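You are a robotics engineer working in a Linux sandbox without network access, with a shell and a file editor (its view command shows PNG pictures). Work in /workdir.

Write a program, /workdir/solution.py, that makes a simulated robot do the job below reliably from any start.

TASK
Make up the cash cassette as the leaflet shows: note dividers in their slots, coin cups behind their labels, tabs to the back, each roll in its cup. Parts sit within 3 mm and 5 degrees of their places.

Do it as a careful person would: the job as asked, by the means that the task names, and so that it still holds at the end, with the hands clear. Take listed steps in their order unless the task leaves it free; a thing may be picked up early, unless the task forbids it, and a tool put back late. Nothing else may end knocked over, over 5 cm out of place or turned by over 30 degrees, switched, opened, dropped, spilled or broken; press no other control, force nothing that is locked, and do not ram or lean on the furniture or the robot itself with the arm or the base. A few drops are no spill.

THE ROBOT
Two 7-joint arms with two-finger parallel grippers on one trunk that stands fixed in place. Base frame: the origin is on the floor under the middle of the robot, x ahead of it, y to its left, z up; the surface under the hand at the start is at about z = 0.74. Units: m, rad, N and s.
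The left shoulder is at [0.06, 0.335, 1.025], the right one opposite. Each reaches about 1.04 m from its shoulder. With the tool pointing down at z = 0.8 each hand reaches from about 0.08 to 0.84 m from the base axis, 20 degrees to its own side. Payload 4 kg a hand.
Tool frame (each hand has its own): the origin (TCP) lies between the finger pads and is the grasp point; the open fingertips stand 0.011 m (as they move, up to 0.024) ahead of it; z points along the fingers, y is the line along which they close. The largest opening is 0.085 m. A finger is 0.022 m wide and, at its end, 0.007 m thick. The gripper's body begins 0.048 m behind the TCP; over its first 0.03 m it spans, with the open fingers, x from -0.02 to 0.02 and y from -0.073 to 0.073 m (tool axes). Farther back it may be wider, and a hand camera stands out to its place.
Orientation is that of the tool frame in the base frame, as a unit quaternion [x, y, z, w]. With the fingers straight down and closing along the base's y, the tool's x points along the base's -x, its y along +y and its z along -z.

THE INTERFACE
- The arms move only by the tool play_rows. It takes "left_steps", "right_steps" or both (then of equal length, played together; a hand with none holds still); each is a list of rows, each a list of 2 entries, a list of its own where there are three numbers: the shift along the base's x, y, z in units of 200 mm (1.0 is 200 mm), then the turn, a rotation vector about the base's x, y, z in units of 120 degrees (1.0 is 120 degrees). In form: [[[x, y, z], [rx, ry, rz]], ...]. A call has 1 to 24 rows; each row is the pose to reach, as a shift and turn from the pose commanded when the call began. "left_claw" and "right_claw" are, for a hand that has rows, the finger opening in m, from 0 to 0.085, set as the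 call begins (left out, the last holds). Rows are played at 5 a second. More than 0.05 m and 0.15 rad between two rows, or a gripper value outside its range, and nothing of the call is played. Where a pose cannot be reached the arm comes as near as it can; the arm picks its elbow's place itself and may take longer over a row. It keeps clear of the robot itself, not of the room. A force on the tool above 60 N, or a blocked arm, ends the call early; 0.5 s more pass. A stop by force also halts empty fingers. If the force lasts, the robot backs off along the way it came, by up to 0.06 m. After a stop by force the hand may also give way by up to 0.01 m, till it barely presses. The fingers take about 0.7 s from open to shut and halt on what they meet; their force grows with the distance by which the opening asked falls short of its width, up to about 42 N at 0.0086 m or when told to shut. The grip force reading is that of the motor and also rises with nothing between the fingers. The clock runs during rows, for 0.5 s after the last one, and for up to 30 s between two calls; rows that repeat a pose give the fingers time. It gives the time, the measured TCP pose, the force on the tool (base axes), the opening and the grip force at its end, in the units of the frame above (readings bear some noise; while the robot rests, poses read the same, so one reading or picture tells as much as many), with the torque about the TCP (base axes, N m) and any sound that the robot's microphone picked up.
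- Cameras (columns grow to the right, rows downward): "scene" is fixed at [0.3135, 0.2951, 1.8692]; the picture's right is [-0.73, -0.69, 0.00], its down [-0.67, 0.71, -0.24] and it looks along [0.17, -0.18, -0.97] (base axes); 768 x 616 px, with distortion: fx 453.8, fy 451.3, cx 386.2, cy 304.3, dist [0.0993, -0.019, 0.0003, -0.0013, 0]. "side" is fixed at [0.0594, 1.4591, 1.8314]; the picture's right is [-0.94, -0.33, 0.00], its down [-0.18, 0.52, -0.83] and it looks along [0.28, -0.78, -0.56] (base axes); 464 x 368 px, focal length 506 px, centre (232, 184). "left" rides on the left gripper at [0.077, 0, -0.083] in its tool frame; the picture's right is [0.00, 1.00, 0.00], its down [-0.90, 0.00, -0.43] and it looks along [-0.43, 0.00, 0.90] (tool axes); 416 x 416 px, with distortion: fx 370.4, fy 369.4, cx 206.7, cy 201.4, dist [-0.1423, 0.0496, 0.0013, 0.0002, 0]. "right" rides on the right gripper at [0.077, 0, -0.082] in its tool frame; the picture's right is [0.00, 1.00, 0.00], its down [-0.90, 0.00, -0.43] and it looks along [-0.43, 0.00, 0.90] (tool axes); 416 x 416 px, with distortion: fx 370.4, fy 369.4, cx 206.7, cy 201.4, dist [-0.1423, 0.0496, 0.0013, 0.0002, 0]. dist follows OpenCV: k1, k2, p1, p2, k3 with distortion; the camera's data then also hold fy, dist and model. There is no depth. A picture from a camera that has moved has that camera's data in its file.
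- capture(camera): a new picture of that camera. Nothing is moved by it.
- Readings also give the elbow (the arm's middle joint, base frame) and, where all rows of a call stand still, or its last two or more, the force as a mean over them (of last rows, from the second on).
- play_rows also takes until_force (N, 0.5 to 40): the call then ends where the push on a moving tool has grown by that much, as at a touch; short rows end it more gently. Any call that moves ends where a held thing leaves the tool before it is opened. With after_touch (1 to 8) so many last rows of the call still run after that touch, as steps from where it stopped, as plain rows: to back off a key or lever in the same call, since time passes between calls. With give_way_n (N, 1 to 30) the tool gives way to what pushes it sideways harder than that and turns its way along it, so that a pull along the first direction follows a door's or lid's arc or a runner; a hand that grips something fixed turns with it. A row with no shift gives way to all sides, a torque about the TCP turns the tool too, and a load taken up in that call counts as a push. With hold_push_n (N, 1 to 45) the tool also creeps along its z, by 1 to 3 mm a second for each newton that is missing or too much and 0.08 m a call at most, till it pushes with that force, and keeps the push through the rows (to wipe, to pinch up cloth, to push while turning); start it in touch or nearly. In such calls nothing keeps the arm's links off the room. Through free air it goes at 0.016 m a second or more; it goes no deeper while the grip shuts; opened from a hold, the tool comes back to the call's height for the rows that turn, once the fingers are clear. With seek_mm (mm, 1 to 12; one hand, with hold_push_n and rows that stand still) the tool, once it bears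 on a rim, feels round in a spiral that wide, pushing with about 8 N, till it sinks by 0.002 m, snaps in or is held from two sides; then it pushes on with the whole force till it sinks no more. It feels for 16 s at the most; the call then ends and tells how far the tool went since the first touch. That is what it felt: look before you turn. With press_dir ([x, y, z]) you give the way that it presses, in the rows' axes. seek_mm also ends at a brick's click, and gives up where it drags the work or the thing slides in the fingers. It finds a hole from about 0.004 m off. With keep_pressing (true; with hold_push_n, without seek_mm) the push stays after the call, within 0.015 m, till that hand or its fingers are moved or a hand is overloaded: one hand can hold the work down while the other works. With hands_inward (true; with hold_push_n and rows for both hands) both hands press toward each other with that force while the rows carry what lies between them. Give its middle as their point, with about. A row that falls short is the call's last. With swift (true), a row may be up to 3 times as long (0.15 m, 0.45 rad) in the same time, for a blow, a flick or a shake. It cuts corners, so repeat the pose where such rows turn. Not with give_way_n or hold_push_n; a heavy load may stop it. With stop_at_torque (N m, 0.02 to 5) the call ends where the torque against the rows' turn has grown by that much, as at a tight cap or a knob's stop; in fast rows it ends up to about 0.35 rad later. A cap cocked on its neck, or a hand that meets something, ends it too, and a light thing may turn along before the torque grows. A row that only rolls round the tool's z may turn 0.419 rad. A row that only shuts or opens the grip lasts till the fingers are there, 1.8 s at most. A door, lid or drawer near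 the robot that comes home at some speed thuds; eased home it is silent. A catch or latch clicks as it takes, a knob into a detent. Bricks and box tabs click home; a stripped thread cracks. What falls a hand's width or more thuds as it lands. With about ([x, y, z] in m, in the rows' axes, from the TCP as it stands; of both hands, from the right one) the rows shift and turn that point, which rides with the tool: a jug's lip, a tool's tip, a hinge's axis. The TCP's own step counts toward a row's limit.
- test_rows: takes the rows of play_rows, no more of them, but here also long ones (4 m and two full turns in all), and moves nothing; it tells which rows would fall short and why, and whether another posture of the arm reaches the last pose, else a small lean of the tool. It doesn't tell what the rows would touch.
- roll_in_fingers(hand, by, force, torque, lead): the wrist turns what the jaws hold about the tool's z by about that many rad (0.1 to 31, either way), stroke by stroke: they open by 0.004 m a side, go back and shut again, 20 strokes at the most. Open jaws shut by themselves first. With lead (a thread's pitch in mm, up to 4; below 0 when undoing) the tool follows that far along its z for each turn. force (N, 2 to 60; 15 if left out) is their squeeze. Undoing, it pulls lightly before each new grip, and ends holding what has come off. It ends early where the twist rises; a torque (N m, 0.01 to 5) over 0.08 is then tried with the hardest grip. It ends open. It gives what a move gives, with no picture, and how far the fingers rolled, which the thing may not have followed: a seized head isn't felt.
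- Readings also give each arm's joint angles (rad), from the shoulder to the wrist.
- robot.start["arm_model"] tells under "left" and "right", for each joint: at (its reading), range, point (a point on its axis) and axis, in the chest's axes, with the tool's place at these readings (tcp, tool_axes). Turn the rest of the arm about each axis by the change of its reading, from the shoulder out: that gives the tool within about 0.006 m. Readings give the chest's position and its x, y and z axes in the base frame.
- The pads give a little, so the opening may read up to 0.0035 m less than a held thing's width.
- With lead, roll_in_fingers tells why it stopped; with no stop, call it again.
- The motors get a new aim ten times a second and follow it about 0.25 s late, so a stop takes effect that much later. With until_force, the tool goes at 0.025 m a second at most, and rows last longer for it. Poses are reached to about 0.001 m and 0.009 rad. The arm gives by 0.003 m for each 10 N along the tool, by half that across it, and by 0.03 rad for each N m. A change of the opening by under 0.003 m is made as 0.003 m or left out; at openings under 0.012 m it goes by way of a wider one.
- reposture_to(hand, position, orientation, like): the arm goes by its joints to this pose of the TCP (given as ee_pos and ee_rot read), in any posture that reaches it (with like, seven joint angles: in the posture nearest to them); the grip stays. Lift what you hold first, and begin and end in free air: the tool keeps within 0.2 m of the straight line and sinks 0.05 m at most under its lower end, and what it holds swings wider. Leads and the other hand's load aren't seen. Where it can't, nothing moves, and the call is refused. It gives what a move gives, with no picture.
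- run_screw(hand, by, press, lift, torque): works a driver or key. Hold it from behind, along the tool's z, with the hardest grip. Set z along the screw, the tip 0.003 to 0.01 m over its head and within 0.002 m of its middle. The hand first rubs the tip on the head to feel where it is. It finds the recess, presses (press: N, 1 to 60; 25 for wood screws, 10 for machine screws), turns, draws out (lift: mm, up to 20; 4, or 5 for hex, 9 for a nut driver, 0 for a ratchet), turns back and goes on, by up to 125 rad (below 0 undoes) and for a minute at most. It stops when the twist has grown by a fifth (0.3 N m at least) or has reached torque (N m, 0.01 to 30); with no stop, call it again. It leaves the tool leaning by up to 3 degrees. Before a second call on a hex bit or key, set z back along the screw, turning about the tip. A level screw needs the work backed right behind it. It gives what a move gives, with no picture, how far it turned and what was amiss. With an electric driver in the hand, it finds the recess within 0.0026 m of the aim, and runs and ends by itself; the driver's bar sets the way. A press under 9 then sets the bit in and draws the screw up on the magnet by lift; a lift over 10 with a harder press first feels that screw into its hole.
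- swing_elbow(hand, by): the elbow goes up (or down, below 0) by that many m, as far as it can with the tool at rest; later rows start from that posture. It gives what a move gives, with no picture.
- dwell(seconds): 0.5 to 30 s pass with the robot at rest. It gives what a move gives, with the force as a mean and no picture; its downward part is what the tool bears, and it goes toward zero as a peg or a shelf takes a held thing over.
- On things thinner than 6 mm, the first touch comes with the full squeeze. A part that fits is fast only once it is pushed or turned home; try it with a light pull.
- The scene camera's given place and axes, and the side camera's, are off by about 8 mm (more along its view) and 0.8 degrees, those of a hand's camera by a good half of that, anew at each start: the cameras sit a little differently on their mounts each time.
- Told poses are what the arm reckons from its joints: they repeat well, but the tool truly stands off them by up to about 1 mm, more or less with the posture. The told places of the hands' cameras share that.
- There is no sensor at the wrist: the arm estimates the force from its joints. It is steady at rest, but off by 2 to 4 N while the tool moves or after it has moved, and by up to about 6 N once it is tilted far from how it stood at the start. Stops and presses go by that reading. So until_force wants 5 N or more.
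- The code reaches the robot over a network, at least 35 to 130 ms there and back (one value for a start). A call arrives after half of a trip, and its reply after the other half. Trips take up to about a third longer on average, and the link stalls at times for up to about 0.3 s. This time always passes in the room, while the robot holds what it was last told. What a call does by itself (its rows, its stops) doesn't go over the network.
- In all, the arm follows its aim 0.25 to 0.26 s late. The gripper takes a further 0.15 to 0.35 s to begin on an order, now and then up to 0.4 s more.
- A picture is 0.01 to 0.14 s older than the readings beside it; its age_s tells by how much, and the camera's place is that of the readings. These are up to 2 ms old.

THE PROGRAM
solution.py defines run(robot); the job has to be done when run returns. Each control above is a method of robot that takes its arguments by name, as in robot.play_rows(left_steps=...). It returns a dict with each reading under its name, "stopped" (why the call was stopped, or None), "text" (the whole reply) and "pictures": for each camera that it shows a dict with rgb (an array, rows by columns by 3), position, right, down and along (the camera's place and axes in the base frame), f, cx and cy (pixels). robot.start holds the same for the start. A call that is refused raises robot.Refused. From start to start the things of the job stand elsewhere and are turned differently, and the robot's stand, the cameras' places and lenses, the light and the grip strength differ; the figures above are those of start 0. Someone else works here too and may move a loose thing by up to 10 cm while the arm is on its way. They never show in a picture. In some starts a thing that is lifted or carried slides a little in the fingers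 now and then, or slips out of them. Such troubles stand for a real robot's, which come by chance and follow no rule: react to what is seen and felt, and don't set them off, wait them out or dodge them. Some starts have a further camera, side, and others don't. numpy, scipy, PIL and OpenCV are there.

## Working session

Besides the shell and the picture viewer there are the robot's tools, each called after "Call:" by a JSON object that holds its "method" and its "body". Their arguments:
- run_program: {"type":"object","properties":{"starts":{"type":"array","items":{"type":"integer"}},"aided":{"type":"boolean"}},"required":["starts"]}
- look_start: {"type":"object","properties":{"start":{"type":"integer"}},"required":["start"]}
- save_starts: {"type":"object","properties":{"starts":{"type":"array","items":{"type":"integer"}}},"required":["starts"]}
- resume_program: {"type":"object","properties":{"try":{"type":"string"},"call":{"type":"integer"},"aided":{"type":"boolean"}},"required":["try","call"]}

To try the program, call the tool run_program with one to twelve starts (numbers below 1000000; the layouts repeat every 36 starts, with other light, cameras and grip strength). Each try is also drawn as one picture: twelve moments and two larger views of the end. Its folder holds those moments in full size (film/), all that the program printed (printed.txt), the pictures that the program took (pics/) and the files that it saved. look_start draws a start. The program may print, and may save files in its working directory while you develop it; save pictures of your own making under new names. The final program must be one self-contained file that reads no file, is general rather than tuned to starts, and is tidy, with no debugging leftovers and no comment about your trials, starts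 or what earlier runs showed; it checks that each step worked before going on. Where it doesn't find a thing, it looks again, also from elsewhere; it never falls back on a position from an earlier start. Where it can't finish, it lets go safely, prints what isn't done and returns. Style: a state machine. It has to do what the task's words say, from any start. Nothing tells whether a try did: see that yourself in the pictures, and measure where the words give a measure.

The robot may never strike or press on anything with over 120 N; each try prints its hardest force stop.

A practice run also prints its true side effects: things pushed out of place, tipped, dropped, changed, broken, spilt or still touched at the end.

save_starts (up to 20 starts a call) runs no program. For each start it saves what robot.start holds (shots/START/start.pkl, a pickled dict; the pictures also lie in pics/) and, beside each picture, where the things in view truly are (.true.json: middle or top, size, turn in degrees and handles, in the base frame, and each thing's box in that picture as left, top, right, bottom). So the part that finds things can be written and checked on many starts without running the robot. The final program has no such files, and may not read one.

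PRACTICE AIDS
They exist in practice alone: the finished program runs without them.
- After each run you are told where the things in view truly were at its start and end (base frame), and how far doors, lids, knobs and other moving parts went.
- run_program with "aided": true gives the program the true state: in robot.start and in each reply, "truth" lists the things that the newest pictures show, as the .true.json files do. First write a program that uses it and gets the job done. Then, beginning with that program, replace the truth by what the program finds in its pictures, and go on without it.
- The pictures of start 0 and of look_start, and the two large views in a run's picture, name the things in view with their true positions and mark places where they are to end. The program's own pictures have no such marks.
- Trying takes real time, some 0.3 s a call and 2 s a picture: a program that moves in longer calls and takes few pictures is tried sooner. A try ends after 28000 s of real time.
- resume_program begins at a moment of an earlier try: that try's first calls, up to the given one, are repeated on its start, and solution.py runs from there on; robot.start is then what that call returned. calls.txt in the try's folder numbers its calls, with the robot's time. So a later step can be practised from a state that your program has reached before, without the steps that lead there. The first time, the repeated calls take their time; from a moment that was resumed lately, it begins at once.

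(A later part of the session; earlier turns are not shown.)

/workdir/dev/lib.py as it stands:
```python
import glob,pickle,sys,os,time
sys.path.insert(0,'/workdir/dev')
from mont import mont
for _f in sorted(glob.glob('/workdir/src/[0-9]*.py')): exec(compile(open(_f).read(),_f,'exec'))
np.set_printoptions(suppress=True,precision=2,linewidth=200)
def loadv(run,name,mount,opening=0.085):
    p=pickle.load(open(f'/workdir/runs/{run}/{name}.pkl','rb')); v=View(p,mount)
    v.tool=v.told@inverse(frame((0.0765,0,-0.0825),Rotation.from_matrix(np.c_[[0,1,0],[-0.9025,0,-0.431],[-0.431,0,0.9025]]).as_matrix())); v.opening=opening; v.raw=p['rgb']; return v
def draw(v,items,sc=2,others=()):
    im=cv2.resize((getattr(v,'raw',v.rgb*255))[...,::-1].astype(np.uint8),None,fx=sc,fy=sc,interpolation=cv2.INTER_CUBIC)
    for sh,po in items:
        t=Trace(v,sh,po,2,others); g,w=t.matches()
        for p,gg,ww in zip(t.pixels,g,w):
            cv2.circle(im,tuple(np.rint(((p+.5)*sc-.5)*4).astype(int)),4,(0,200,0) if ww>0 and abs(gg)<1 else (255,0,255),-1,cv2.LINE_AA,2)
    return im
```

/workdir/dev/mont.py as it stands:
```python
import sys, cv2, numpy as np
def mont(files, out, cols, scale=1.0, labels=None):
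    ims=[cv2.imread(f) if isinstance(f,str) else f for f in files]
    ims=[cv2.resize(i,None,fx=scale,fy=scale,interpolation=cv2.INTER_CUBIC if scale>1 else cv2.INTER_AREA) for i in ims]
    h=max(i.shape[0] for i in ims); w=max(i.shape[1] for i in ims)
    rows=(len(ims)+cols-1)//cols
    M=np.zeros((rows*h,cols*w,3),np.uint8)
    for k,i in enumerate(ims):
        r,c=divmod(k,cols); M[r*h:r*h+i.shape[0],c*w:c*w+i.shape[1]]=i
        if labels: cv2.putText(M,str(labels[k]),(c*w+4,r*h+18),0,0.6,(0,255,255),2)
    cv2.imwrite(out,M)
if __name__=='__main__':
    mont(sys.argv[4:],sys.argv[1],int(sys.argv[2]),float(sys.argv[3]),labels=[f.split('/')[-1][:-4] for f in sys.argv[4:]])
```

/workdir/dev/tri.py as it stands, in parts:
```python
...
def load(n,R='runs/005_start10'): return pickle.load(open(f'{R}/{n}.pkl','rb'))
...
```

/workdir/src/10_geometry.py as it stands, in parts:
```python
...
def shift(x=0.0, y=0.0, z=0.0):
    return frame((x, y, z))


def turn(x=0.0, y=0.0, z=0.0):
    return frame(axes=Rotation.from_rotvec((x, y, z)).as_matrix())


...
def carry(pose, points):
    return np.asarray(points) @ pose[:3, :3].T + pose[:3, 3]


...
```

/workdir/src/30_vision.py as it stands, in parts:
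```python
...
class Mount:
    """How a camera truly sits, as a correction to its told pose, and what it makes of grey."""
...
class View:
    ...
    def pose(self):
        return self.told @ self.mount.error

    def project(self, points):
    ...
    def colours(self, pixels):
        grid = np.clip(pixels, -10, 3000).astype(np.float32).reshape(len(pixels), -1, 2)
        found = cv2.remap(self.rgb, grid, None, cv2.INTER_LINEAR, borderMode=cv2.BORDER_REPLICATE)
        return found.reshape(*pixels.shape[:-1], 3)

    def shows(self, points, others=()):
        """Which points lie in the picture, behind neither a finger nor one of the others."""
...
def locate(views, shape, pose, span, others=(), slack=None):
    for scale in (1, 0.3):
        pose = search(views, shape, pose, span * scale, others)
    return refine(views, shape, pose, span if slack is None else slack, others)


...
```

View /workdir/start0/pics/000_scene.png

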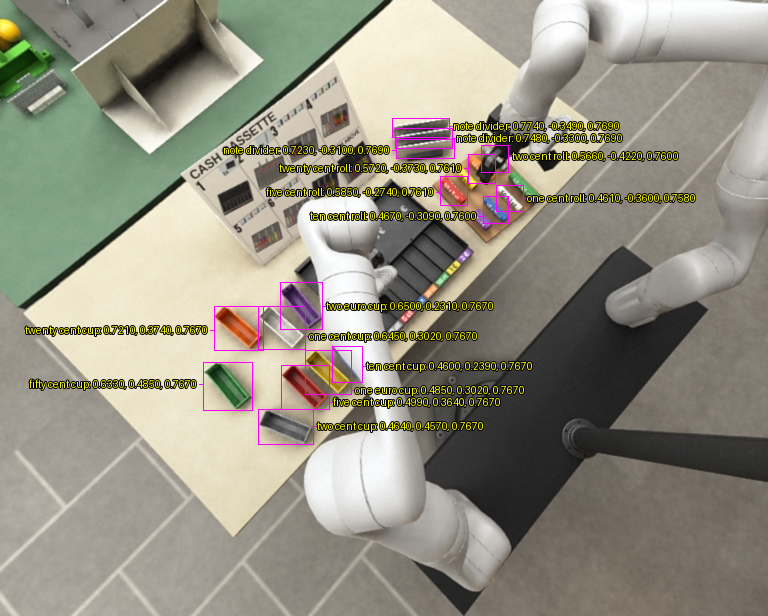

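```bash
cd /workdir && ls runs runs/006_start22 && python3 dev/mont.py view/a.png 3 1.3 runs/006_start22/left_c2.png runs/006_start22/left_c5.png runs/006_start22/left_s0.png runs/006_start22/right_s0.png runs/006_start22/rack1.png runs/006_start22/cup_5_ct_cup.png 2>&1 | tail -3; cat shots/0/pics/*scene*.true.json 2>/dev/null | head -50; ls shots/0
```

```text
runs:
003_start10
004_start10
005_start10
006_start10
006_start19
006_start22
006_start23
006_start31
006_start35
006_start7
006_start9

runs/006_start22:
c.pkl
calls.txt
cup_fifty_cent_cup.pkl
cup_fifty_cent_cup.png
cup_five_cent_cup.pkl
cup_five_cent_cup.png
cup_one_cent_cup.pkl
cup_one_cent_cup.png
cup_one_euro_cup.pkl
cup_one_euro_cup.png
cup_ten_cent_cup.pkl
cup_ten_cent_cup.png
cup_twenty_cent_cup.pkl
cup_twenty_cent_cup.png
cup_two_cent_cup.pkl
cup_two_cent_cup.png
cup_two_euro_cup.pkl
cup_two_euro_cup.png
f0.pkl
f0.png
f40.pkl
f40.png
film
film.png
left_c0.pkl
left_c0.png
left_c1.pkl
left_c1.png
left_c2.pkl
left_c2.png
left_c3.pkl
left_c3.png
left_c4.pkl
left_c4.png
left_c5.pkl
left_c5.png
left_s0.pkl
left_s0.png
left_s1.pkl
left_s1.png
pics
printed.txt
rack0.pkl
rack0.png
rack1.pkl
rack1.png
rack2.pkl
rack2.png
rack3.pkl
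rack3.png
right_c0.pkl
right_c0.png
right_c1.pkl
right_c1.png
right_c2.pkl
right_c2.png
right_c3.pkl
right_c3.png
right_c4.pkl
right_c4.png
right_c5.pkl
right_c5.png
right_s0.pkl
right_s0.png
right_s1.pkl
right_s1.png
roll_five_cent_roll.pkl
roll_five_cent_roll.png
roll_one_cent_roll.pkl
roll_one_cent_roll.png
roll_side.pkl
roll_side.png
roll_ten.pkl
roll_ten.png
roll_two_cent_roll.pkl
roll_two_cent_roll.png
scene.pkl
scene.png
solution.py
truth.pkl
         ~~~~~~~~~~^^^^^^^^^^^^^^^^^^^^^^^^^^^^^^^^^^^^^^^^^^^^^^^^^^^^^^^^^^^^^^^^^^^^^^^^^^^^^^^^^^^^^^^
cv2.error: OpenCV(4.12.0) /io/opencv/modules/imgproc/src/resize.cpp:4208: error: (-215:Assertion failed) !ssize.empty() in function 'resize'

{"time_s": 0.0, "things": [{"name": "note divider", "centre": [0.723, -0.31, 0.769], "size": [0.155, 0.003, 0.048], "yaw": -127.0, "tilt": 0, "foot_top_z": [0.745, 0.793], "box": [396, 139, 454, 158]}, {"name": "note divider", "centre": [0.748, -0.33, 0.769], "size": [0.155, 0.003, 0.048], "yaw": -127.0, "tilt": 0, "foot_top_z": [0.745, 0.793], "box": [395, 128, 452, 148]}, {"name": "note divider", "centre": [0.774, -0.349, 0.769], "size": [0.155, 0.003, 0.048], "yaw": -127.0, "tilt": 0, "foot_top_z": [0.745, 0.793], "box": [392, 118, 449, 137]}, {"name": "one cent cup", "centre": [0.645, 0.302, 0.767], "size": [0.04, 0.11, 0.054], "yaw": -88.0, "tilt": 0, "foot_top_z": [0.74, 0.794], "box": [258, 306, 305, 349]}, {"name": "two cent cup", "centre": [0.464, 0.457, 0.767], "size": [0.04, 0.11, 0.054], "yaw": -68.0, "tilt": 0, "foot_top_z": [0.74, 0.794], "box": [258, 409, 313, 444]}, {"name": "five cent cup", "centre": [0.499, 0.364, 0.767], "size": [0.04, 0.11, 0.054], "yaw": -90.0, "tilt": 0, "foot_top_z": [0.74, 0.794], "box": [281, 365, 329, 409]}, {"name": "ten cent cup", "centre":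 [0.46, 0.239, 0.767], "size": [0.04, 0.11, 0.054], "yaw": -95.0, "tilt": 0, "foot_top_z": [0.74, 0.794], "box": [332, 346, 362, 382]}, {"name": "twenty cent cup", "centre": [0.721, 0.374, 0.767], "size": [0.04, 0.11, 0.054], "yaw": -87.0, "tilt": 0, "foot_top_z": [0.74, 0.794], "box": [214, 306, 263, 350]}, {"name": "fifty cent cup", "centre": [0.633, 0.485, 0.767], "size": [0.04, 0.11, 0.054], "yaw": -95.0, "tilt": 0, "foot_top_z": [0.74, 0.794], "box": [203, 362, 252, 410]}, {"name": "one euro cup", "centre": [0.485, 0.302, 0.767], "size": [0.04, 0.11, 0.054], "yaw": -89.0, "tilt": 0, "foot_top_z": [0.74, 0.794], "box": [305, 350, 351, 394]}, {"name": "two euro cup", "centre": [0.65, 0.231, 0.767], "size": [0.04, 0.11, 0.054], "yaw": -97.0, "tilt": 0, "foot_top_z": [0.74, 0.794], "box": [280, 282, 322, 329]}, {"name": "one cent roll", "centre": [0.461, -0.36, 0.758], "size": [0.017, 0.017, 0.084], "yaw": -97.0, "tilt": 90, "foot_top_z": [0.749, 0.768], "box": [496, 185, 523, 211]}, {"name": "two cent roll", "centre": [0.566, -0.422, 0.76], "size": [0.019, 0.019, 0.084], "yaw": -97.0, "tilt": 90, "foot_top_z": [0.749, 0.77], "box": [481, 145, 508, 172]}, {"name": "five cent roll", "centre": [0.585, -0.274, 0.761], "size": [0.022, 0.022, 0.084], "yaw": -97.0, "tilt": 90, "foot_top_z": [0.75, 0.772], "box": [440, 176, 467, 205]}, {"name": "ten cent roll", "centre": [0.467, -0.309, 0.76], "size": [0.02, 0.02, 0.078], "yaw": -97.0, "tilt": 90, "foot_top_z": [0.75, 0.771], "box": [483, 196, 508, 223]}, {"name": "twenty cent roll", "centre": [0.572, -0.373, 0.761], "size": [0.023, 0.023, 0.086], "yaw": -97.0, "tilt": 90, "foot_top_z": [0.75, 0.773], "box": [468, 154, 495, 183]}]}pics
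start.pkl
```

```bash
cd /workdir && python3 dev/mont.py view/a.png 3 1.4 runs/006_start22/left_c2.png runs/006_start22/left_c5.png runs/006_start22/left_s0.png runs/006_start22/right_s0.png runs/006_start22/rack1.png runs/006_start22/cup_five_cent_cup.png 2>&1 | tail -3; cat dev/mont.py
```

```text
import sys, cv2, numpy as np
def mont(files, out, cols, scale=1.0, labels=None):
    ims=[cv2.imread(f) if isinstance(f,str) else f for f in files]
    ims=[cv2.resize(i,None,fx=scale,fy=scale,interpolation=cv2.INTER_CUBIC if scale>1 else cv2.INTER_AREA) for i in ims]
    h=max(i.shape[0] for i in ims); w=max(i.shape[1] for i in ims)
    rows=(len(ims)+cols-1)//cols
    M=np.zeros((rows*h,cols*w,3),np.uint8)
    for k,i in enumerate(ims):
        r,c=divmod(k,cols); M[r*h:r*h+i.shape[0],c*w:c*w+i.shape[1]]=i
        if labels: cv2.putText(M,str(labels[k]),(c*w+4,r*h+18),0,0.6,(0,255,255),2)
    cv2.imwrite(out,M)
if __name__=='__main__':
    mont(sys.argv[4:],sys.argv[1],int(sys.argv[2]),float(sys.argv[3]),labels=[f.split('/')[-1][:-4] for f in sys.argv[4:]])
```

View /workdir/view/a.png

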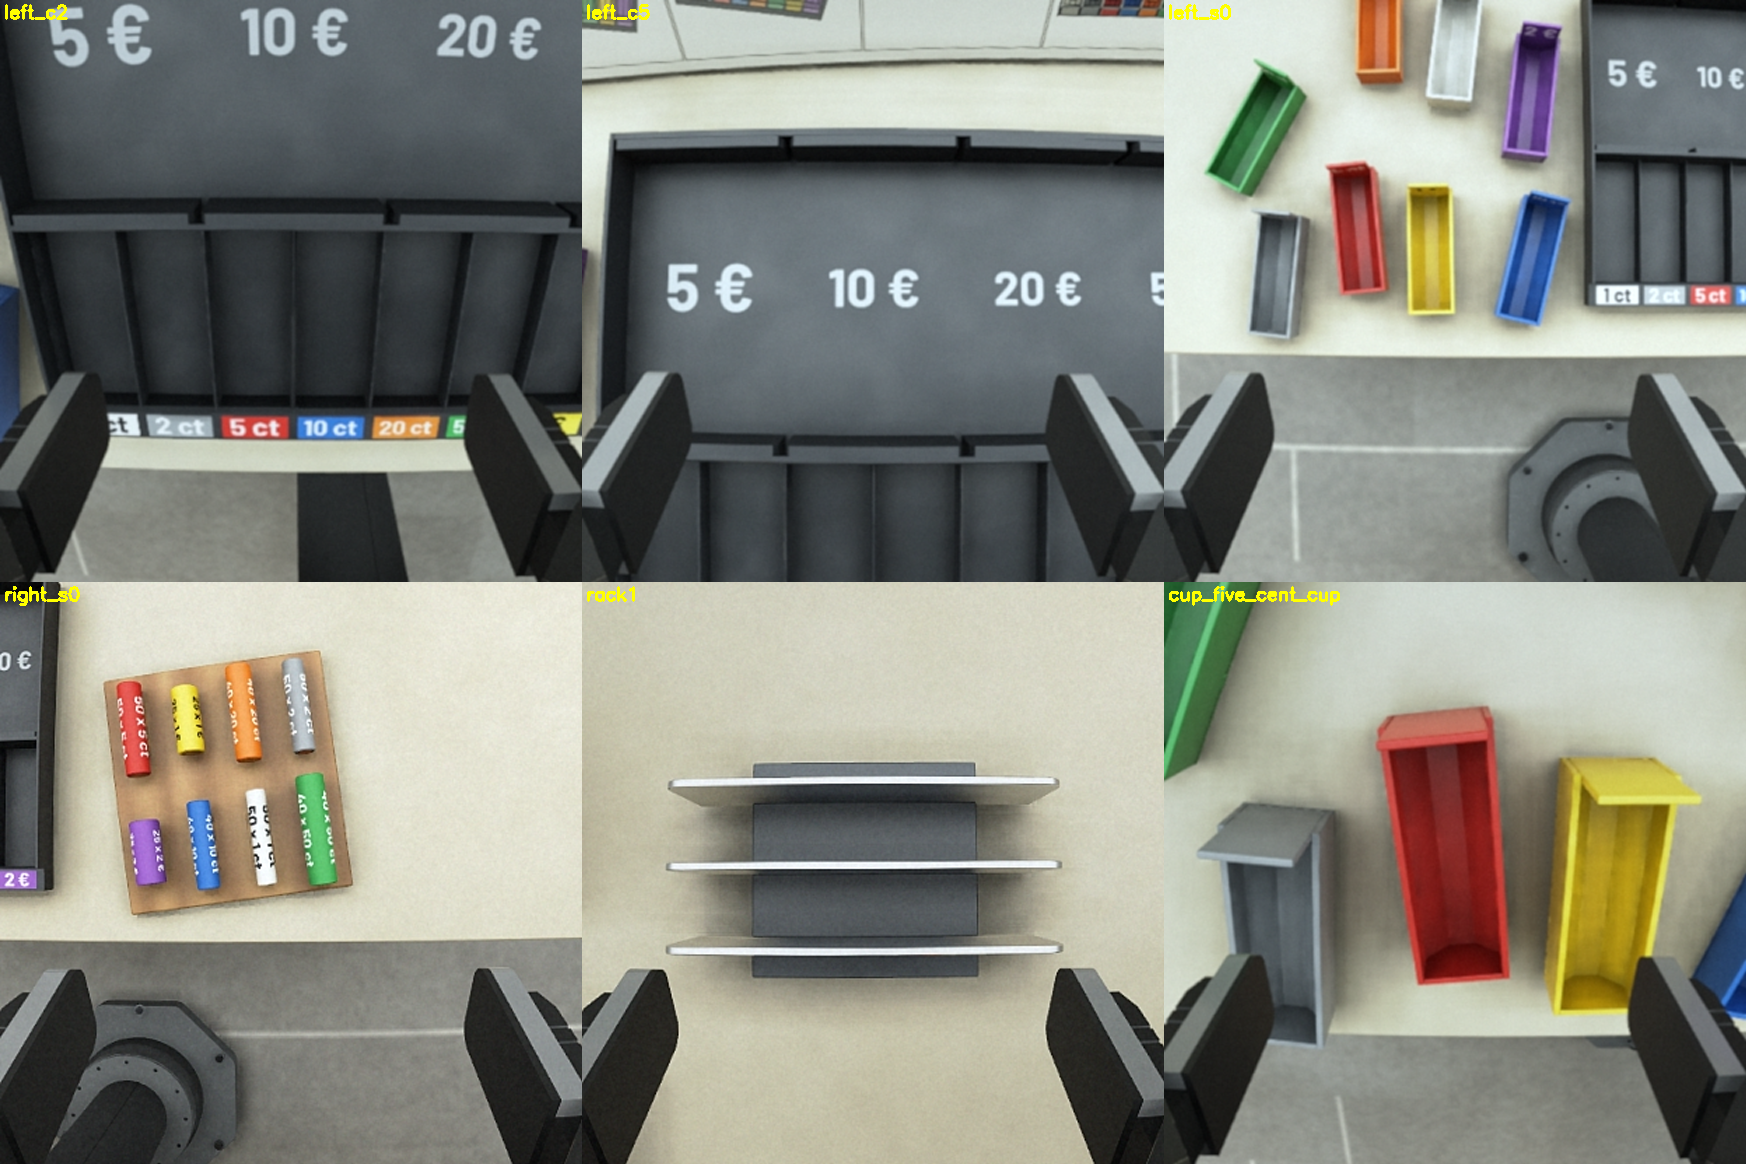

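```bash
cd /workdir && python3 -c "
import pickle,numpy as np
np.set_printoptions(suppress=True,precision=3,linewidth=200)
s=pickle.load(open('shots/0/start.pkl','rb'))
print(s.keys())
m=s['arm_model']
for h in ('left','right'):
    print(h,{k:(v if k!='joints' else '') for k,v in m[h].items()})
    for j in m[h]['joints']: print('  ',j)
for k in range(0,36,1):
    s=pickle.load(open(f'shots/{k}/start.pkl','rb')); print(k,np.array(s['left_ee_pos']),np.array(s['right_ee_pos']),s['chest position'],end=' | ' if k%2==0 else '\n')
"; ls runs/006_start22/film; head -20 runs/006_start22/calls.txt | cut -c1-200
```

```text
dict_keys(['stopped', 'text', 'time_s', 'left_ee_pos', 'left_ee_rot', 'left_contact_force', 'left_wrist_torque', 'left_gripper_width', 'left_grip_force', 'left_joint angles', 'left_elbow', 'right_ee_pos', 'right_ee_rot', 'right_contact_force', 'right_wrist_torque', 'right_gripper_width', 'right_grip_force', 'right_joint angles', 'right_elbow', 'chest position', 'chest axes', 'pictures', 'arm_model'])
left {'at': [-0.02583, 0.56776, -0.69639, 1.32104, 0.35936, 1.37864, 2.48099], 'range': [[-3.05433, 3.05433], [-2.19911, 2.19911], [-3.05433, 3.05433], [0.03491, 2.53073], [-3.05433, 3.05433], [-2.04204, 2.04204], [-3.05433, 3.05433]], 'point': [[0.06, 0.33, -0.1284], [0.0599, 0.3354, 0.0], [0.1728, 0.3447, 0.1774], [0.2826, 0.3426, 0.3569], [0.4409, 0.2122, 0.3192], [0.5229, 0.1483, 0.2989], [0.5228, 0.1483, 0.1315]], 'axis': [[0.0, 0.0, -1.0], [-0.0259, 0.9997, 0.0], [0.5376, 0.0139, 0.8431], [0.5208, 0.7809, -0.345], [0.7754, -0.6018, -0.1914], [0.6131, 0.79, 0.0003], [-0.0002, 0.0005, -1.0]], 'slides': [False, False, False, False, False, False, False], 'tcp': [0.5228, 0.1483, -0.0106], 'tool_axes': [[-1.0, -0.0005, 0.0002], [-0.0005, 1.0, 0.0005], [-0.0002, 0.0005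, -1.0]]}
00_0s.png
01_13s.png
02_13s.png
03_27s.png
04_41s.png
05_52s.png
06_59s.png
07_74s.png
08_86s.png
09_98s.png
10_104s.png
11_113s.png
1 3.2 s play_rows
2 6.4 s play_rows
3 9.6 s play_rows
4 12.7 s play_rows
5 12.8 s capture
6 15.4 s play_rows
7 15.5 s capture
8 17.4 s play_rows
9 17.5 s capture
10 20.5 s play_rows
11 20.6 s capture
12 23.9 s play_rows
13 24.0 s capture
14 27.4 s play_rows
15 27.5 s capture
16 30.9 s play_rows
17 31.0 s capture
18 34.4 s play_rows
19 34.5 s capture
20 36.4 s play_rowsTraceback (most recent call last):
  File "<string>", line 9, in <module>
    for j in m[h]['joints']: print('  ',j)
             ~~~~^^^^^^^^^^
KeyError: 'joints'
```

View /workdir/runs/006_start22/film.png

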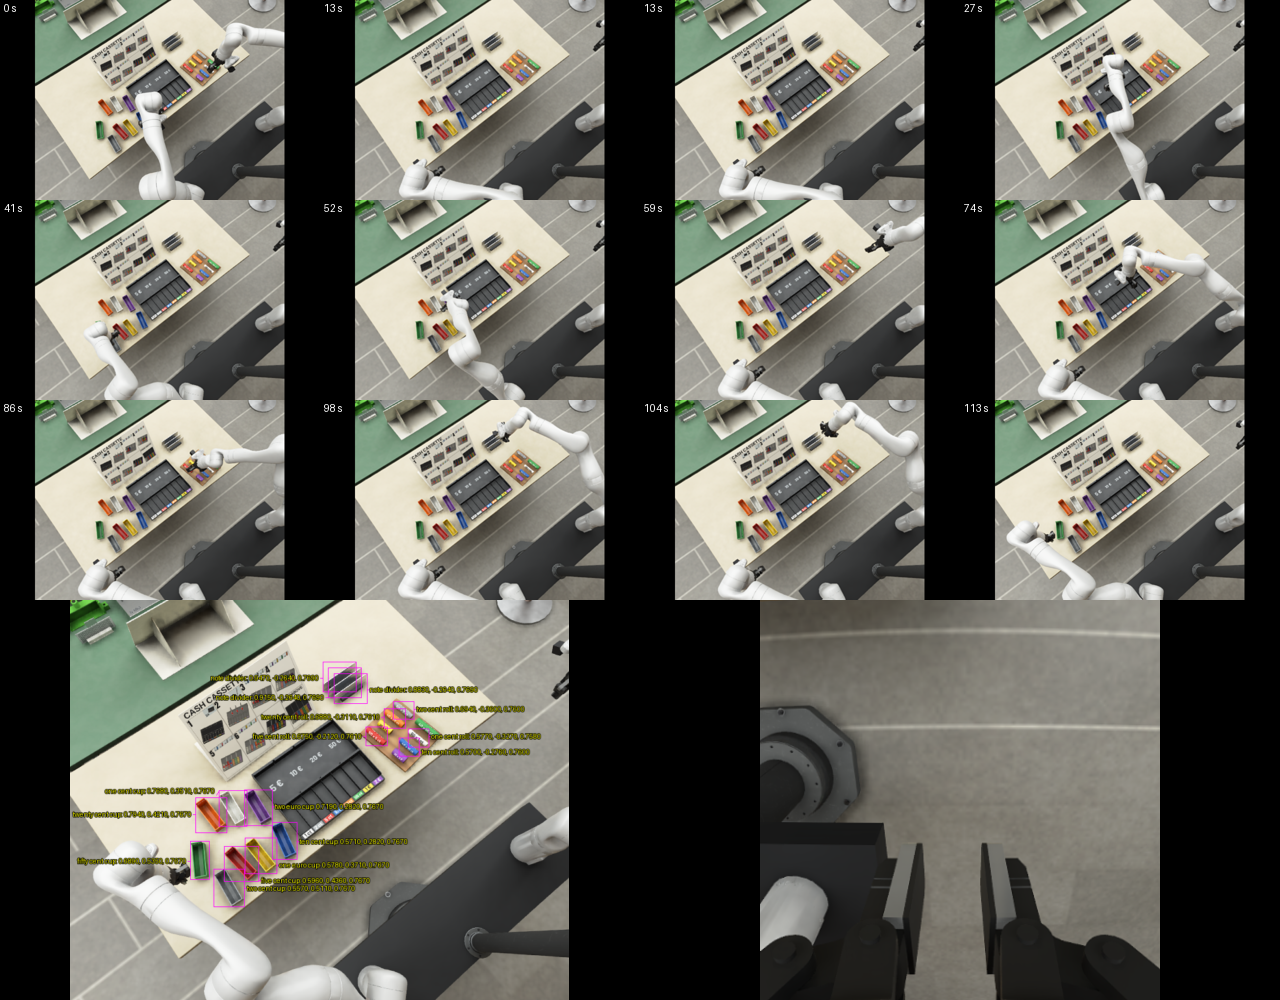

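```bash
cd /workdir/dev && cat > lay.py <<'EOF'
from lib import *
import json
ims=[];L={}
for s in range(36):
    S=pickle.load(open(f'/workdir/shots/{s}/start.pkl','rb')); v=View(S['pictures']['scene'],Mount())
    T=json.load(open(glob.glob(f'/workdir/shots/{s}/pics/*scene*.true.json')[0]))['things']
    best=None
    for x in (.5786,.6286,.6786):
        for y in np.arange(-.12,.121,.03):
            f=locate([v],CASSETTE,shift(x,y,TABLE),np.array([.025,.02,0,0,0,1.5*DEG]),slack=FREE)
            if best is None or f.quality>best.quality: best=f
    L[s]=(best.pose,T)
    c=best.pose[:3,3]
    xs,ys=np.meshgrid(np.arange(.40,-.22,-0.0025)+c[0],np.arange(.30,-.50,-0.0025)+c[1],indexing='ij')
    im=(v.colours(v.project(np.dstack([xs,ys,xs*0+TABLE])))[...,::-1]*255).astype(np.uint8).copy()
    for x in (.2,.25,.3): cv2.line(im,(0,int((.4-x)/.0025)),(320,int((.4-x)/.0025)),(0,0,255),1)
    for y in (-.2,.2): cv2.line(im,(int((.3-y)/.0025),0),(int((.3-y)/.0025),100),(0,0,255),1)
    ims.append(im)
pickle.dump(L,open('lay.pkl','wb'))
mont(ims,'/workdir/view/a.png',6,1,labels=list(range(36)))
EOF
time python3 lay.py
```

```text
real	0m58.259s
user	1m51.902s
sys	0m3.349s
```

View /workdir/view/a.png

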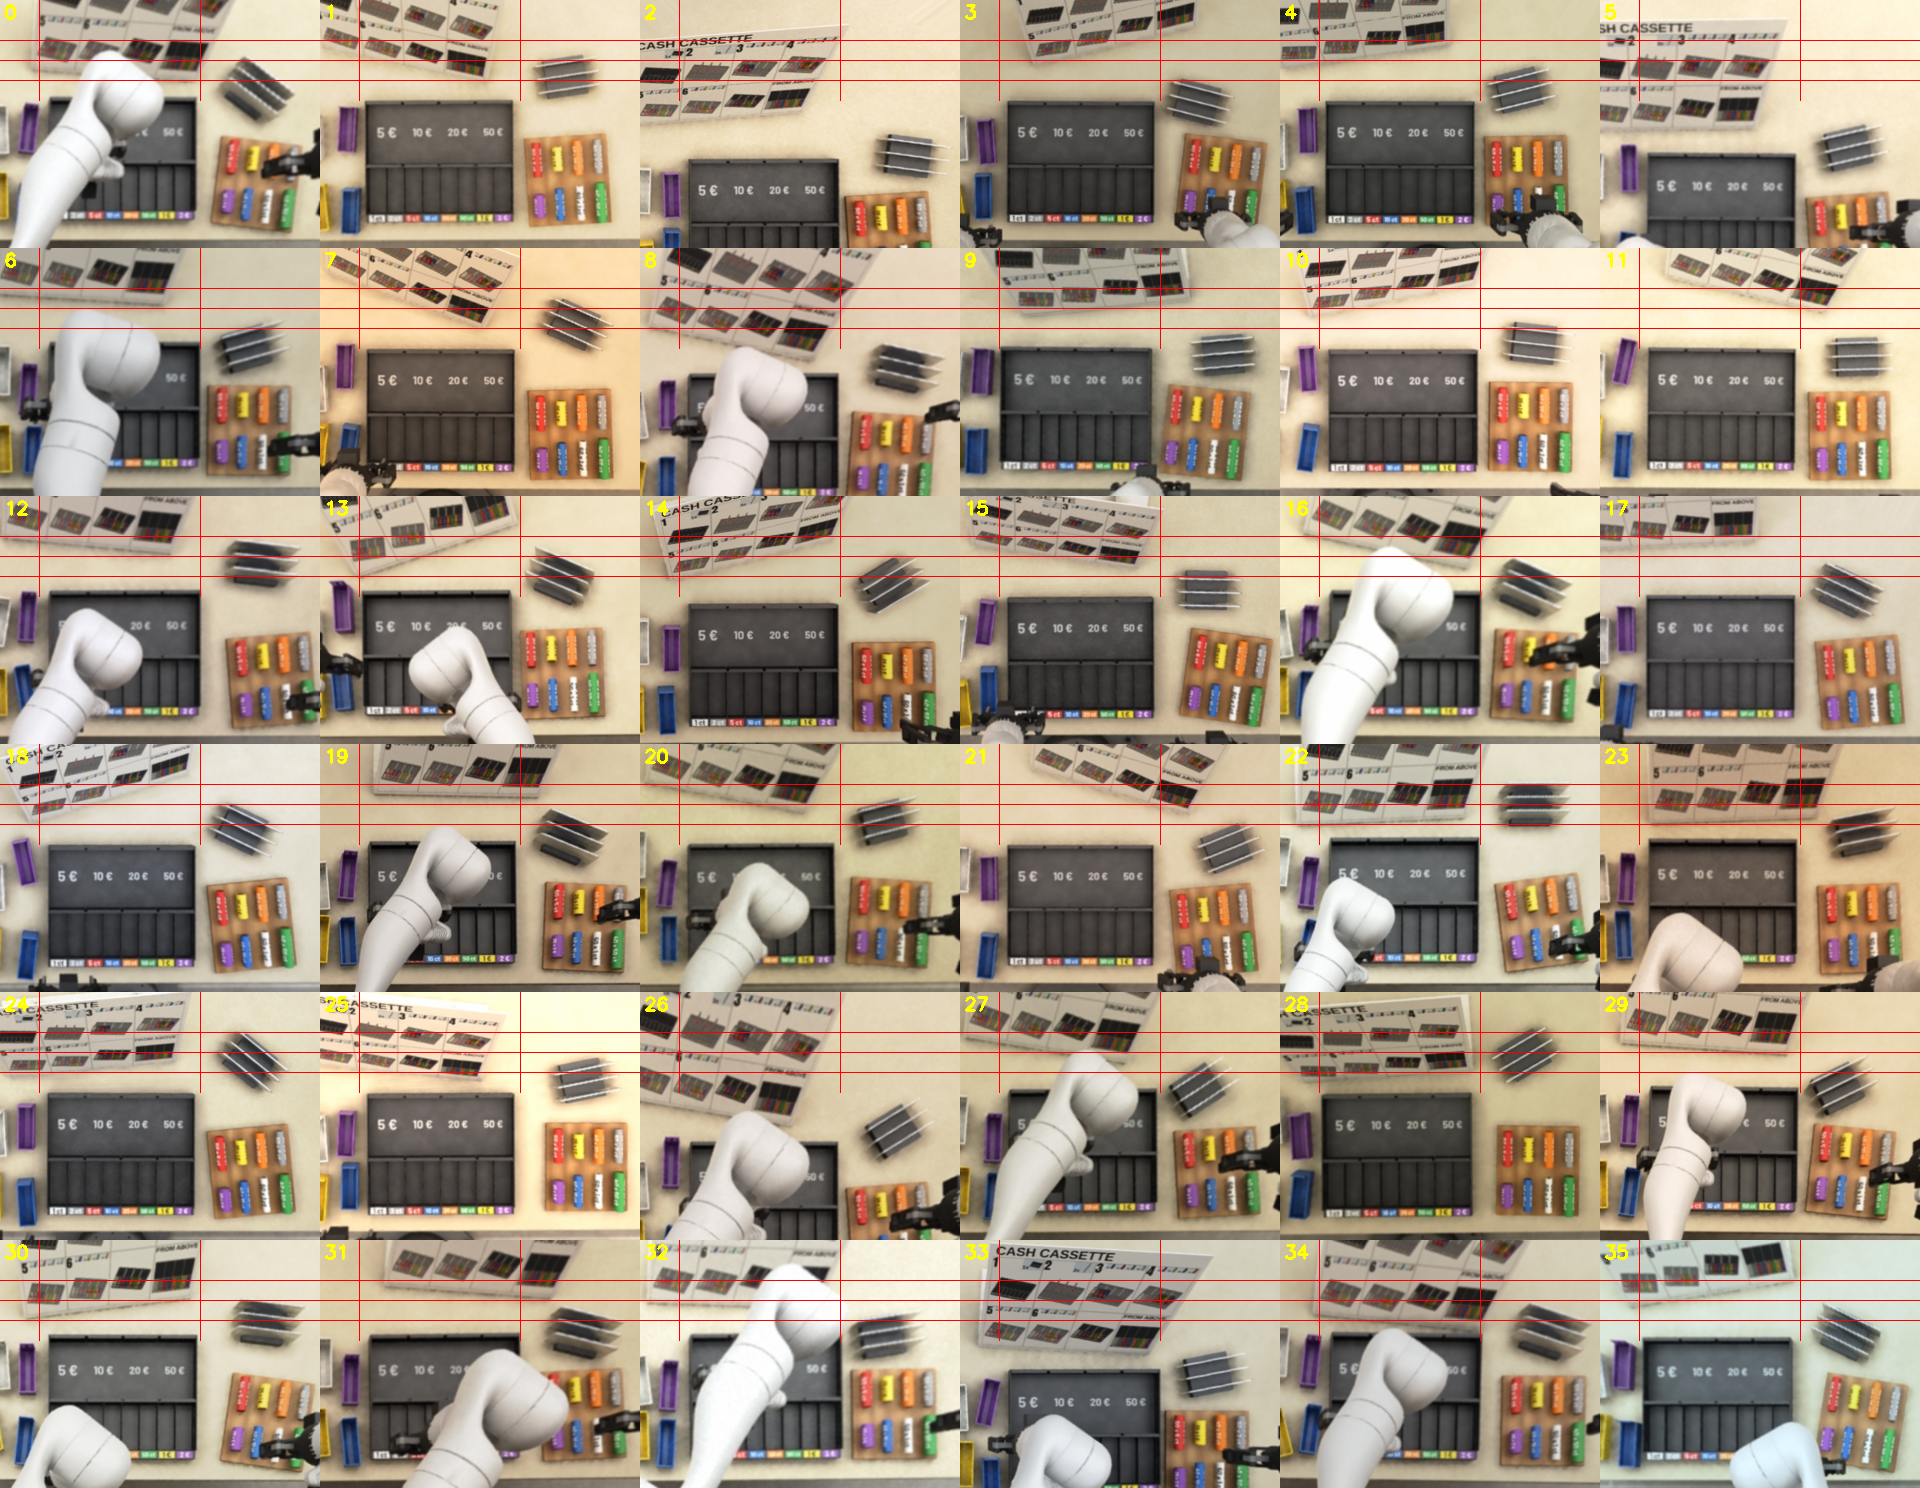

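```bash
cd /workdir/dev && cat > col.py <<'EOF'
from lib import *
L=pickle.load(open('lay.pkl','rb'))
out=[]
for s in range(36):
    S=pickle.load(open(f'/workdir/shots/{s}/start.pkl','rb')); T=L[s][1]
    t=[t for t in T if t['name']=='twenty cent roll']
    if not t: continue
    t=t[0]; P=shift(*t['centre'])@turn(z=(t['yaw']+90)*DEG)
    for c in('scene','right'):
        v=View(S['pictures'][c],Mount())
        if not v.shows(carry(P,ROLLS[4].core)).all(): continue
        f=locate([v],ROLLS[4],P,FLAT*[2,2,0,0,0,.3])
        def m(p):
            px=np.rint(v.project(carry(p,ROLLS[4].core))).astype(int).clip(0,v.size-1); return np.median(v.hsv[px[:,1],px[:,0]],0)
        a,b=m(f.pose),m(f.pose@shift(0,.025,-.01))
        if f.quality>.75: out.append('%d%s %.0f/%.2f/%.2f=%.2f vs %.0f/%.2f/%.2f=%.2f'%(s,c[0],*a,a[1]*a[2],*b,b[1]*b[2]))
print(' | '.join(out))
EOF
python3 col.py
```

```text
0r 30/0.60/1.06=0.64 vs 28/0.43/0.80=0.34 | 1s 29/0.61/1.02=0.63 vs 29/0.54/0.75=0.41 | 1r 36/0.44/1.01=0.45 vs 31/0.50/0.84=0.42 | 2s 28/0.60/0.54=0.33 vs 44/0.70/0.77=0.54 | 2r 25/0.75/1.01=0.76 vs 28/0.48/0.63=0.30 | 3s 27/0.75/1.08=0.81 vs 29/0.53/0.64=0.34 | 3r 29/0.63/1.06=0.67 vs 30/0.48/0.74=0.35 | 4s 26/0.79/1.05=0.83 vs 31/0.52/0.61=0.32 | 4r 30/0.72/1.01=0.72 vs 30/0.46/0.69=0.32 | 5s 26/0.58/0.96=0.56 vs 29/0.49/0.55=0.27 | 5r 26/0.71/1.03=0.73 vs 29/0.44/0.67=0.29 | 6s 25/0.72/1.07=0.77 vs 32/0.49/0.62=0.30 | 6r 31/0.64/1.00=0.64 vs 29/0.42/0.70=0.30 | 7s 27/0.75/0.98=0.73 vs 27/0.63/0.66=0.42 | 7r 33/0.55/0.99=0.54 vs 28/0.54/0.82=0.44 | 8s 25/0.68/1.03=0.70 vs 29/0.53/0.67=0.36 | 8r 27/0.69/1.02=0.70 vs 26/0.42/0.71=0.30 | 9r 39/0.64/1.00=0.63 vs 29/0.46/0.82=0.37 | 10s 28/0.57/0.67=0.38 vs 46/0.61/0.84=0.51 | 10r 32/0.58/1.00=0.57 vs 28/0.44/0.80=0.35 | 11s 28/0.54/0.64=0.34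 vs 31/0.62/0.97=0.61 | 11r 33/0.48/1.01=0.48 vs 29/0.47/0.81=0.38 | 12s 28/0.51/0.57=0.29 vs 43/0.71/0.76=0.54 | 12r 26/0.69/1.08=0.75 vs 28/0.43/0.70=0.30 | 13s 27/0.68/1.03=0.69 vs 28/0.48/0.69=0.33 | 14s 26/0.72/1.03=0.74 vs 29/0.60/0.69=0.41 | 14r 26/0.64/1.04=0.67 vs 27/0.51/0.73=0.37 | 15s 26/0.75/1.06=0.80 vs 30/0.55/0.63=0.35 | 15r 26/0.73/1.08=0.79 vs 29/0.51/0.71=0.36 | 16s 28/0.58/0.39=0.23 vs 34/0.47/0.31=0.15 | 16r 30/0.64/1.07=0.68 vs 31/0.49/0.76=0.37 | 18s 27/0.67/1.02=0.68 vs 30/0.48/0.65=0.31 | 18r 31/0.52/1.03=0.53 vs 30/0.41/0.75=0.31 | 19s 24/0.73/1.03=0.75 vs 29/0.52/0.64=0.33 | 19r 27/0.73/1.09=0.80 vs 30/0.43/0.70=0.30 | 20s 26/0.73/1.03=0.76 vs 32/0.57/0.65=0.37 | 20r 30/0.69/1.00=0.69 vs 29/0.50/0.74=0.37 | 21s 26/0.73/1.04=0.76 vs 28/0.54/0.67=0.36 | 21r 29/0.57/1.05=0.60 vs 28/0.47/0.78=0.37 | 22s 28/0.65/1.01=0.66 vs 32/0.46/0.68=0.31 | 22r 32/0.58/1.04=0.61 vs 31/0.41/0.76=0.31 | 23s 25/0.72/1.06=0.76 vs 27/0.59/0.70=0.42 | 24s 27/0.72/1.04=0.75 vs 30/0.51/0.63=0.33 | 24r 28/0.65/1.03=0.67 vs 27/0.51/0.74=0.38 | 25s 33/0.66/0.99=0.66 vs 28/0.58/0.71=0.41 | 25r 29/0.68/1.05=0.72 vs 29/0.48/0.73=0.35 | 26s 28/0.47/0.57=0.27 vs 24/0.67/0.83=0.55 | 26r 40/0.52/1.00=0.52 vs 27/0.51/0.91=0.47 | 27s 26/0.63/0.73=0.46 vs 32/0.56/0.57=0.32 | 27r 32/0.68/1.00=0.68 vs 31/0.49/0.72=0.35 | 28s 26/0.82/1.07=0.88 vs 31/0.58/0.61=0.35 | 28r 28/0.71/1.03=0.73 vs 29/0.55/0.70=0.39 | 29s 26/0.71/1.03=0.73 vs 29/0.53/0.71=0.38 | 29r 37/0.58/0.99=0.58 vs 30/0.47/0.86=0.41 | 30s 30/0.61/1.00=0.61 vs 31/0.45/0.72=0.32 | 30r 50/0.44/1.00=0.44 vs 30/0.44/0.96=0.43 | 31s 25/0.71/1.02=0.73 vs 30/0.58/0.64=0.37 | 31r 30/0.62/1.00=0.62 vs 27/0.52/0.76=0.39 | 32s 28/0.60/1.00=0.60 vs 33/0.50/0.68=0.34 | 32r 35/0.52/1.00=0.52 vs 29/0.43/0.82=0.35 | 33s 25/0.73/1.05=0.76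 vs 32/0.50/0.58=0.29 | 33r 28/0.66/1.05=0.70 vs 29/0.38/0.68=0.26 | 34s 28/0.52/0.57=0.30 vs 45/0.67/0.79=0.53 | 34r 29/0.64/1.02=0.65 vs 28/0.43/0.72=0.31 | 35s 31/0.61/0.96=0.58 vs 35/0.35/0.66=0.23 | 35r 33/0.53/1.04=0.55 vs 28/0.46/0.82=0.38
```

```bash
cd /workdir/dev && python3 - <<'EOF'
import cv2,glob
from mont import mont
ims=[]
for f in ['/workdir/runs/006_start22/film/06_59s.png','/workdir/runs/006_start22/film/10_104s.png','/workdir/runs/006_start22/film/11_113s.png']:
    im=cv2.imread(f); print(im.shape)
fs=sorted(glob.glob('/workdir/shots/*/pics/*side.png'))[:6]
mont([cv2.imread(f)[40:260,60:340] for f in fs],'/workdir/view/a.png',3,2.2)
EOF
```

```text
(400, 640, 3)
(400, 640, 3)
(400, 640, 3)
```

View /workdir/view/a.png

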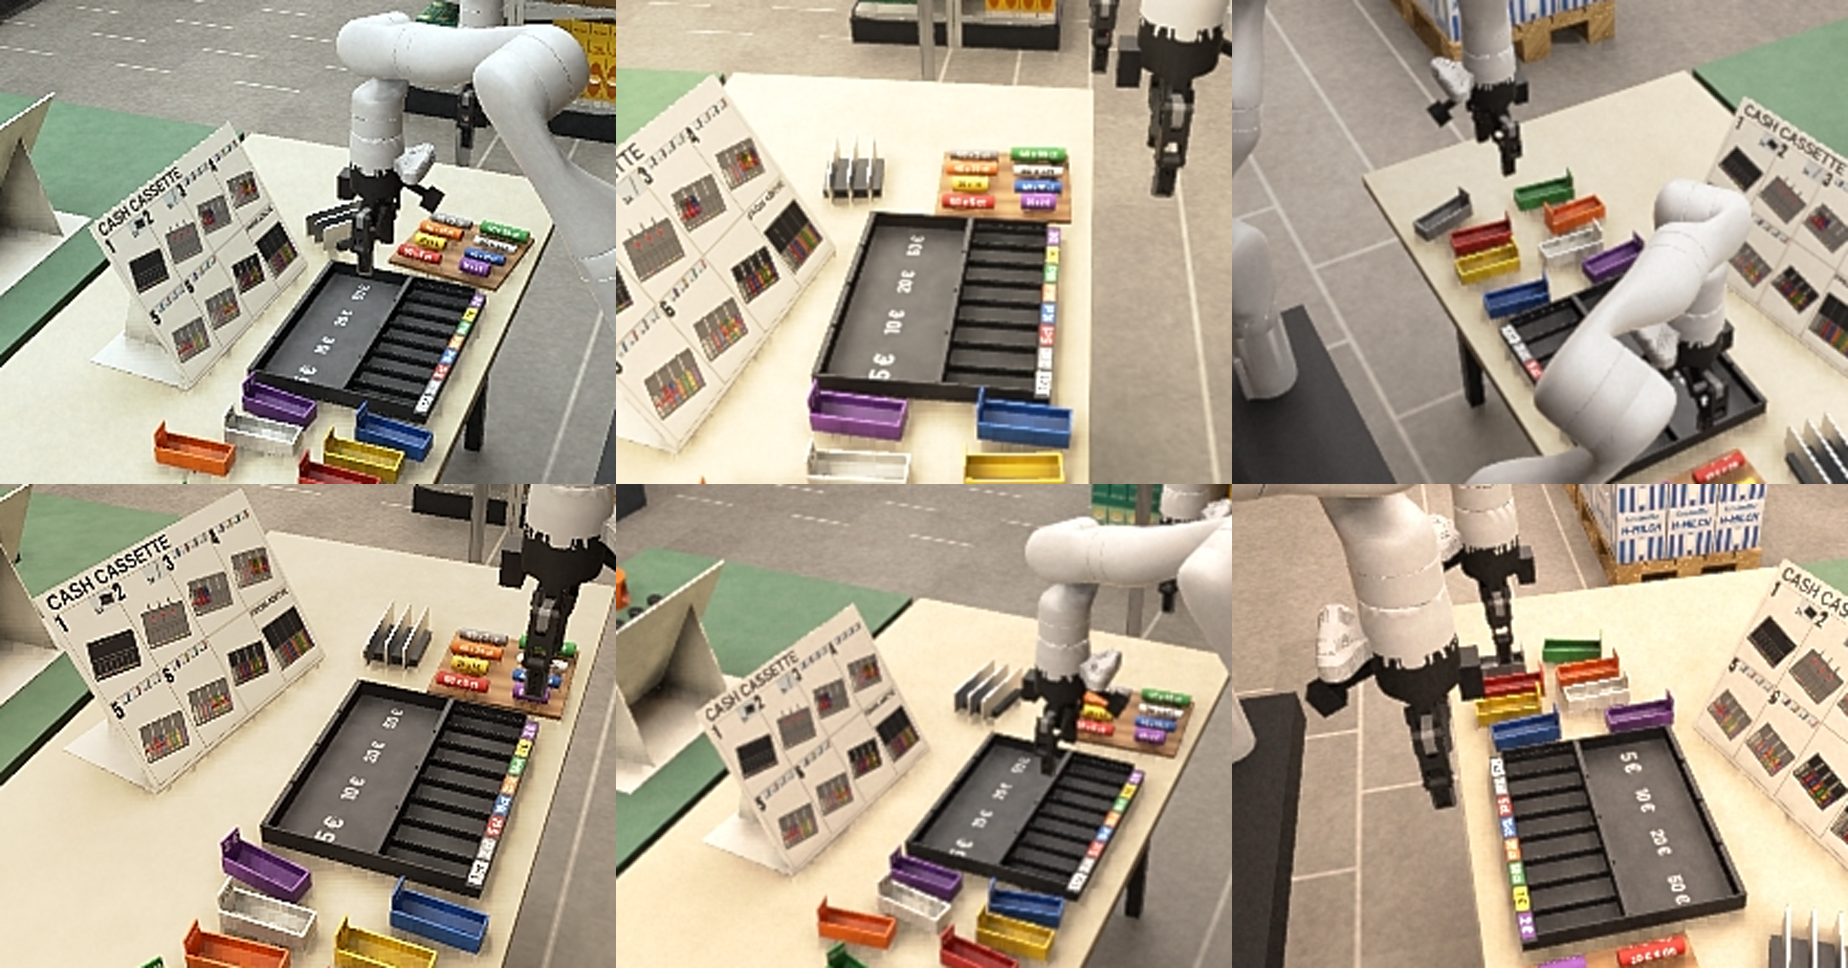

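```bash
cd /workdir && python3 - <<'EOF'
import cv2,glob,sys,numpy as np
sys.path.insert(0,'dev')
from mont import mont
R=[]
for h in('right','left'):
    fs=sorted(glob.glob(f'shots/*/pics/*_{h}.png'),key=lambda f:-(cv2.imread(f).min(2)>235).mean())
    dk=sorted(fs,key=lambda f:np.percentile(cv2.imread(f).max(2),95))
    R+=fs[:3]+dk[:1]
mont(R,'view/a.png',4,1,labels=[f.split('/')[1] for f in R])
EOF
```

```text
(no output)
```

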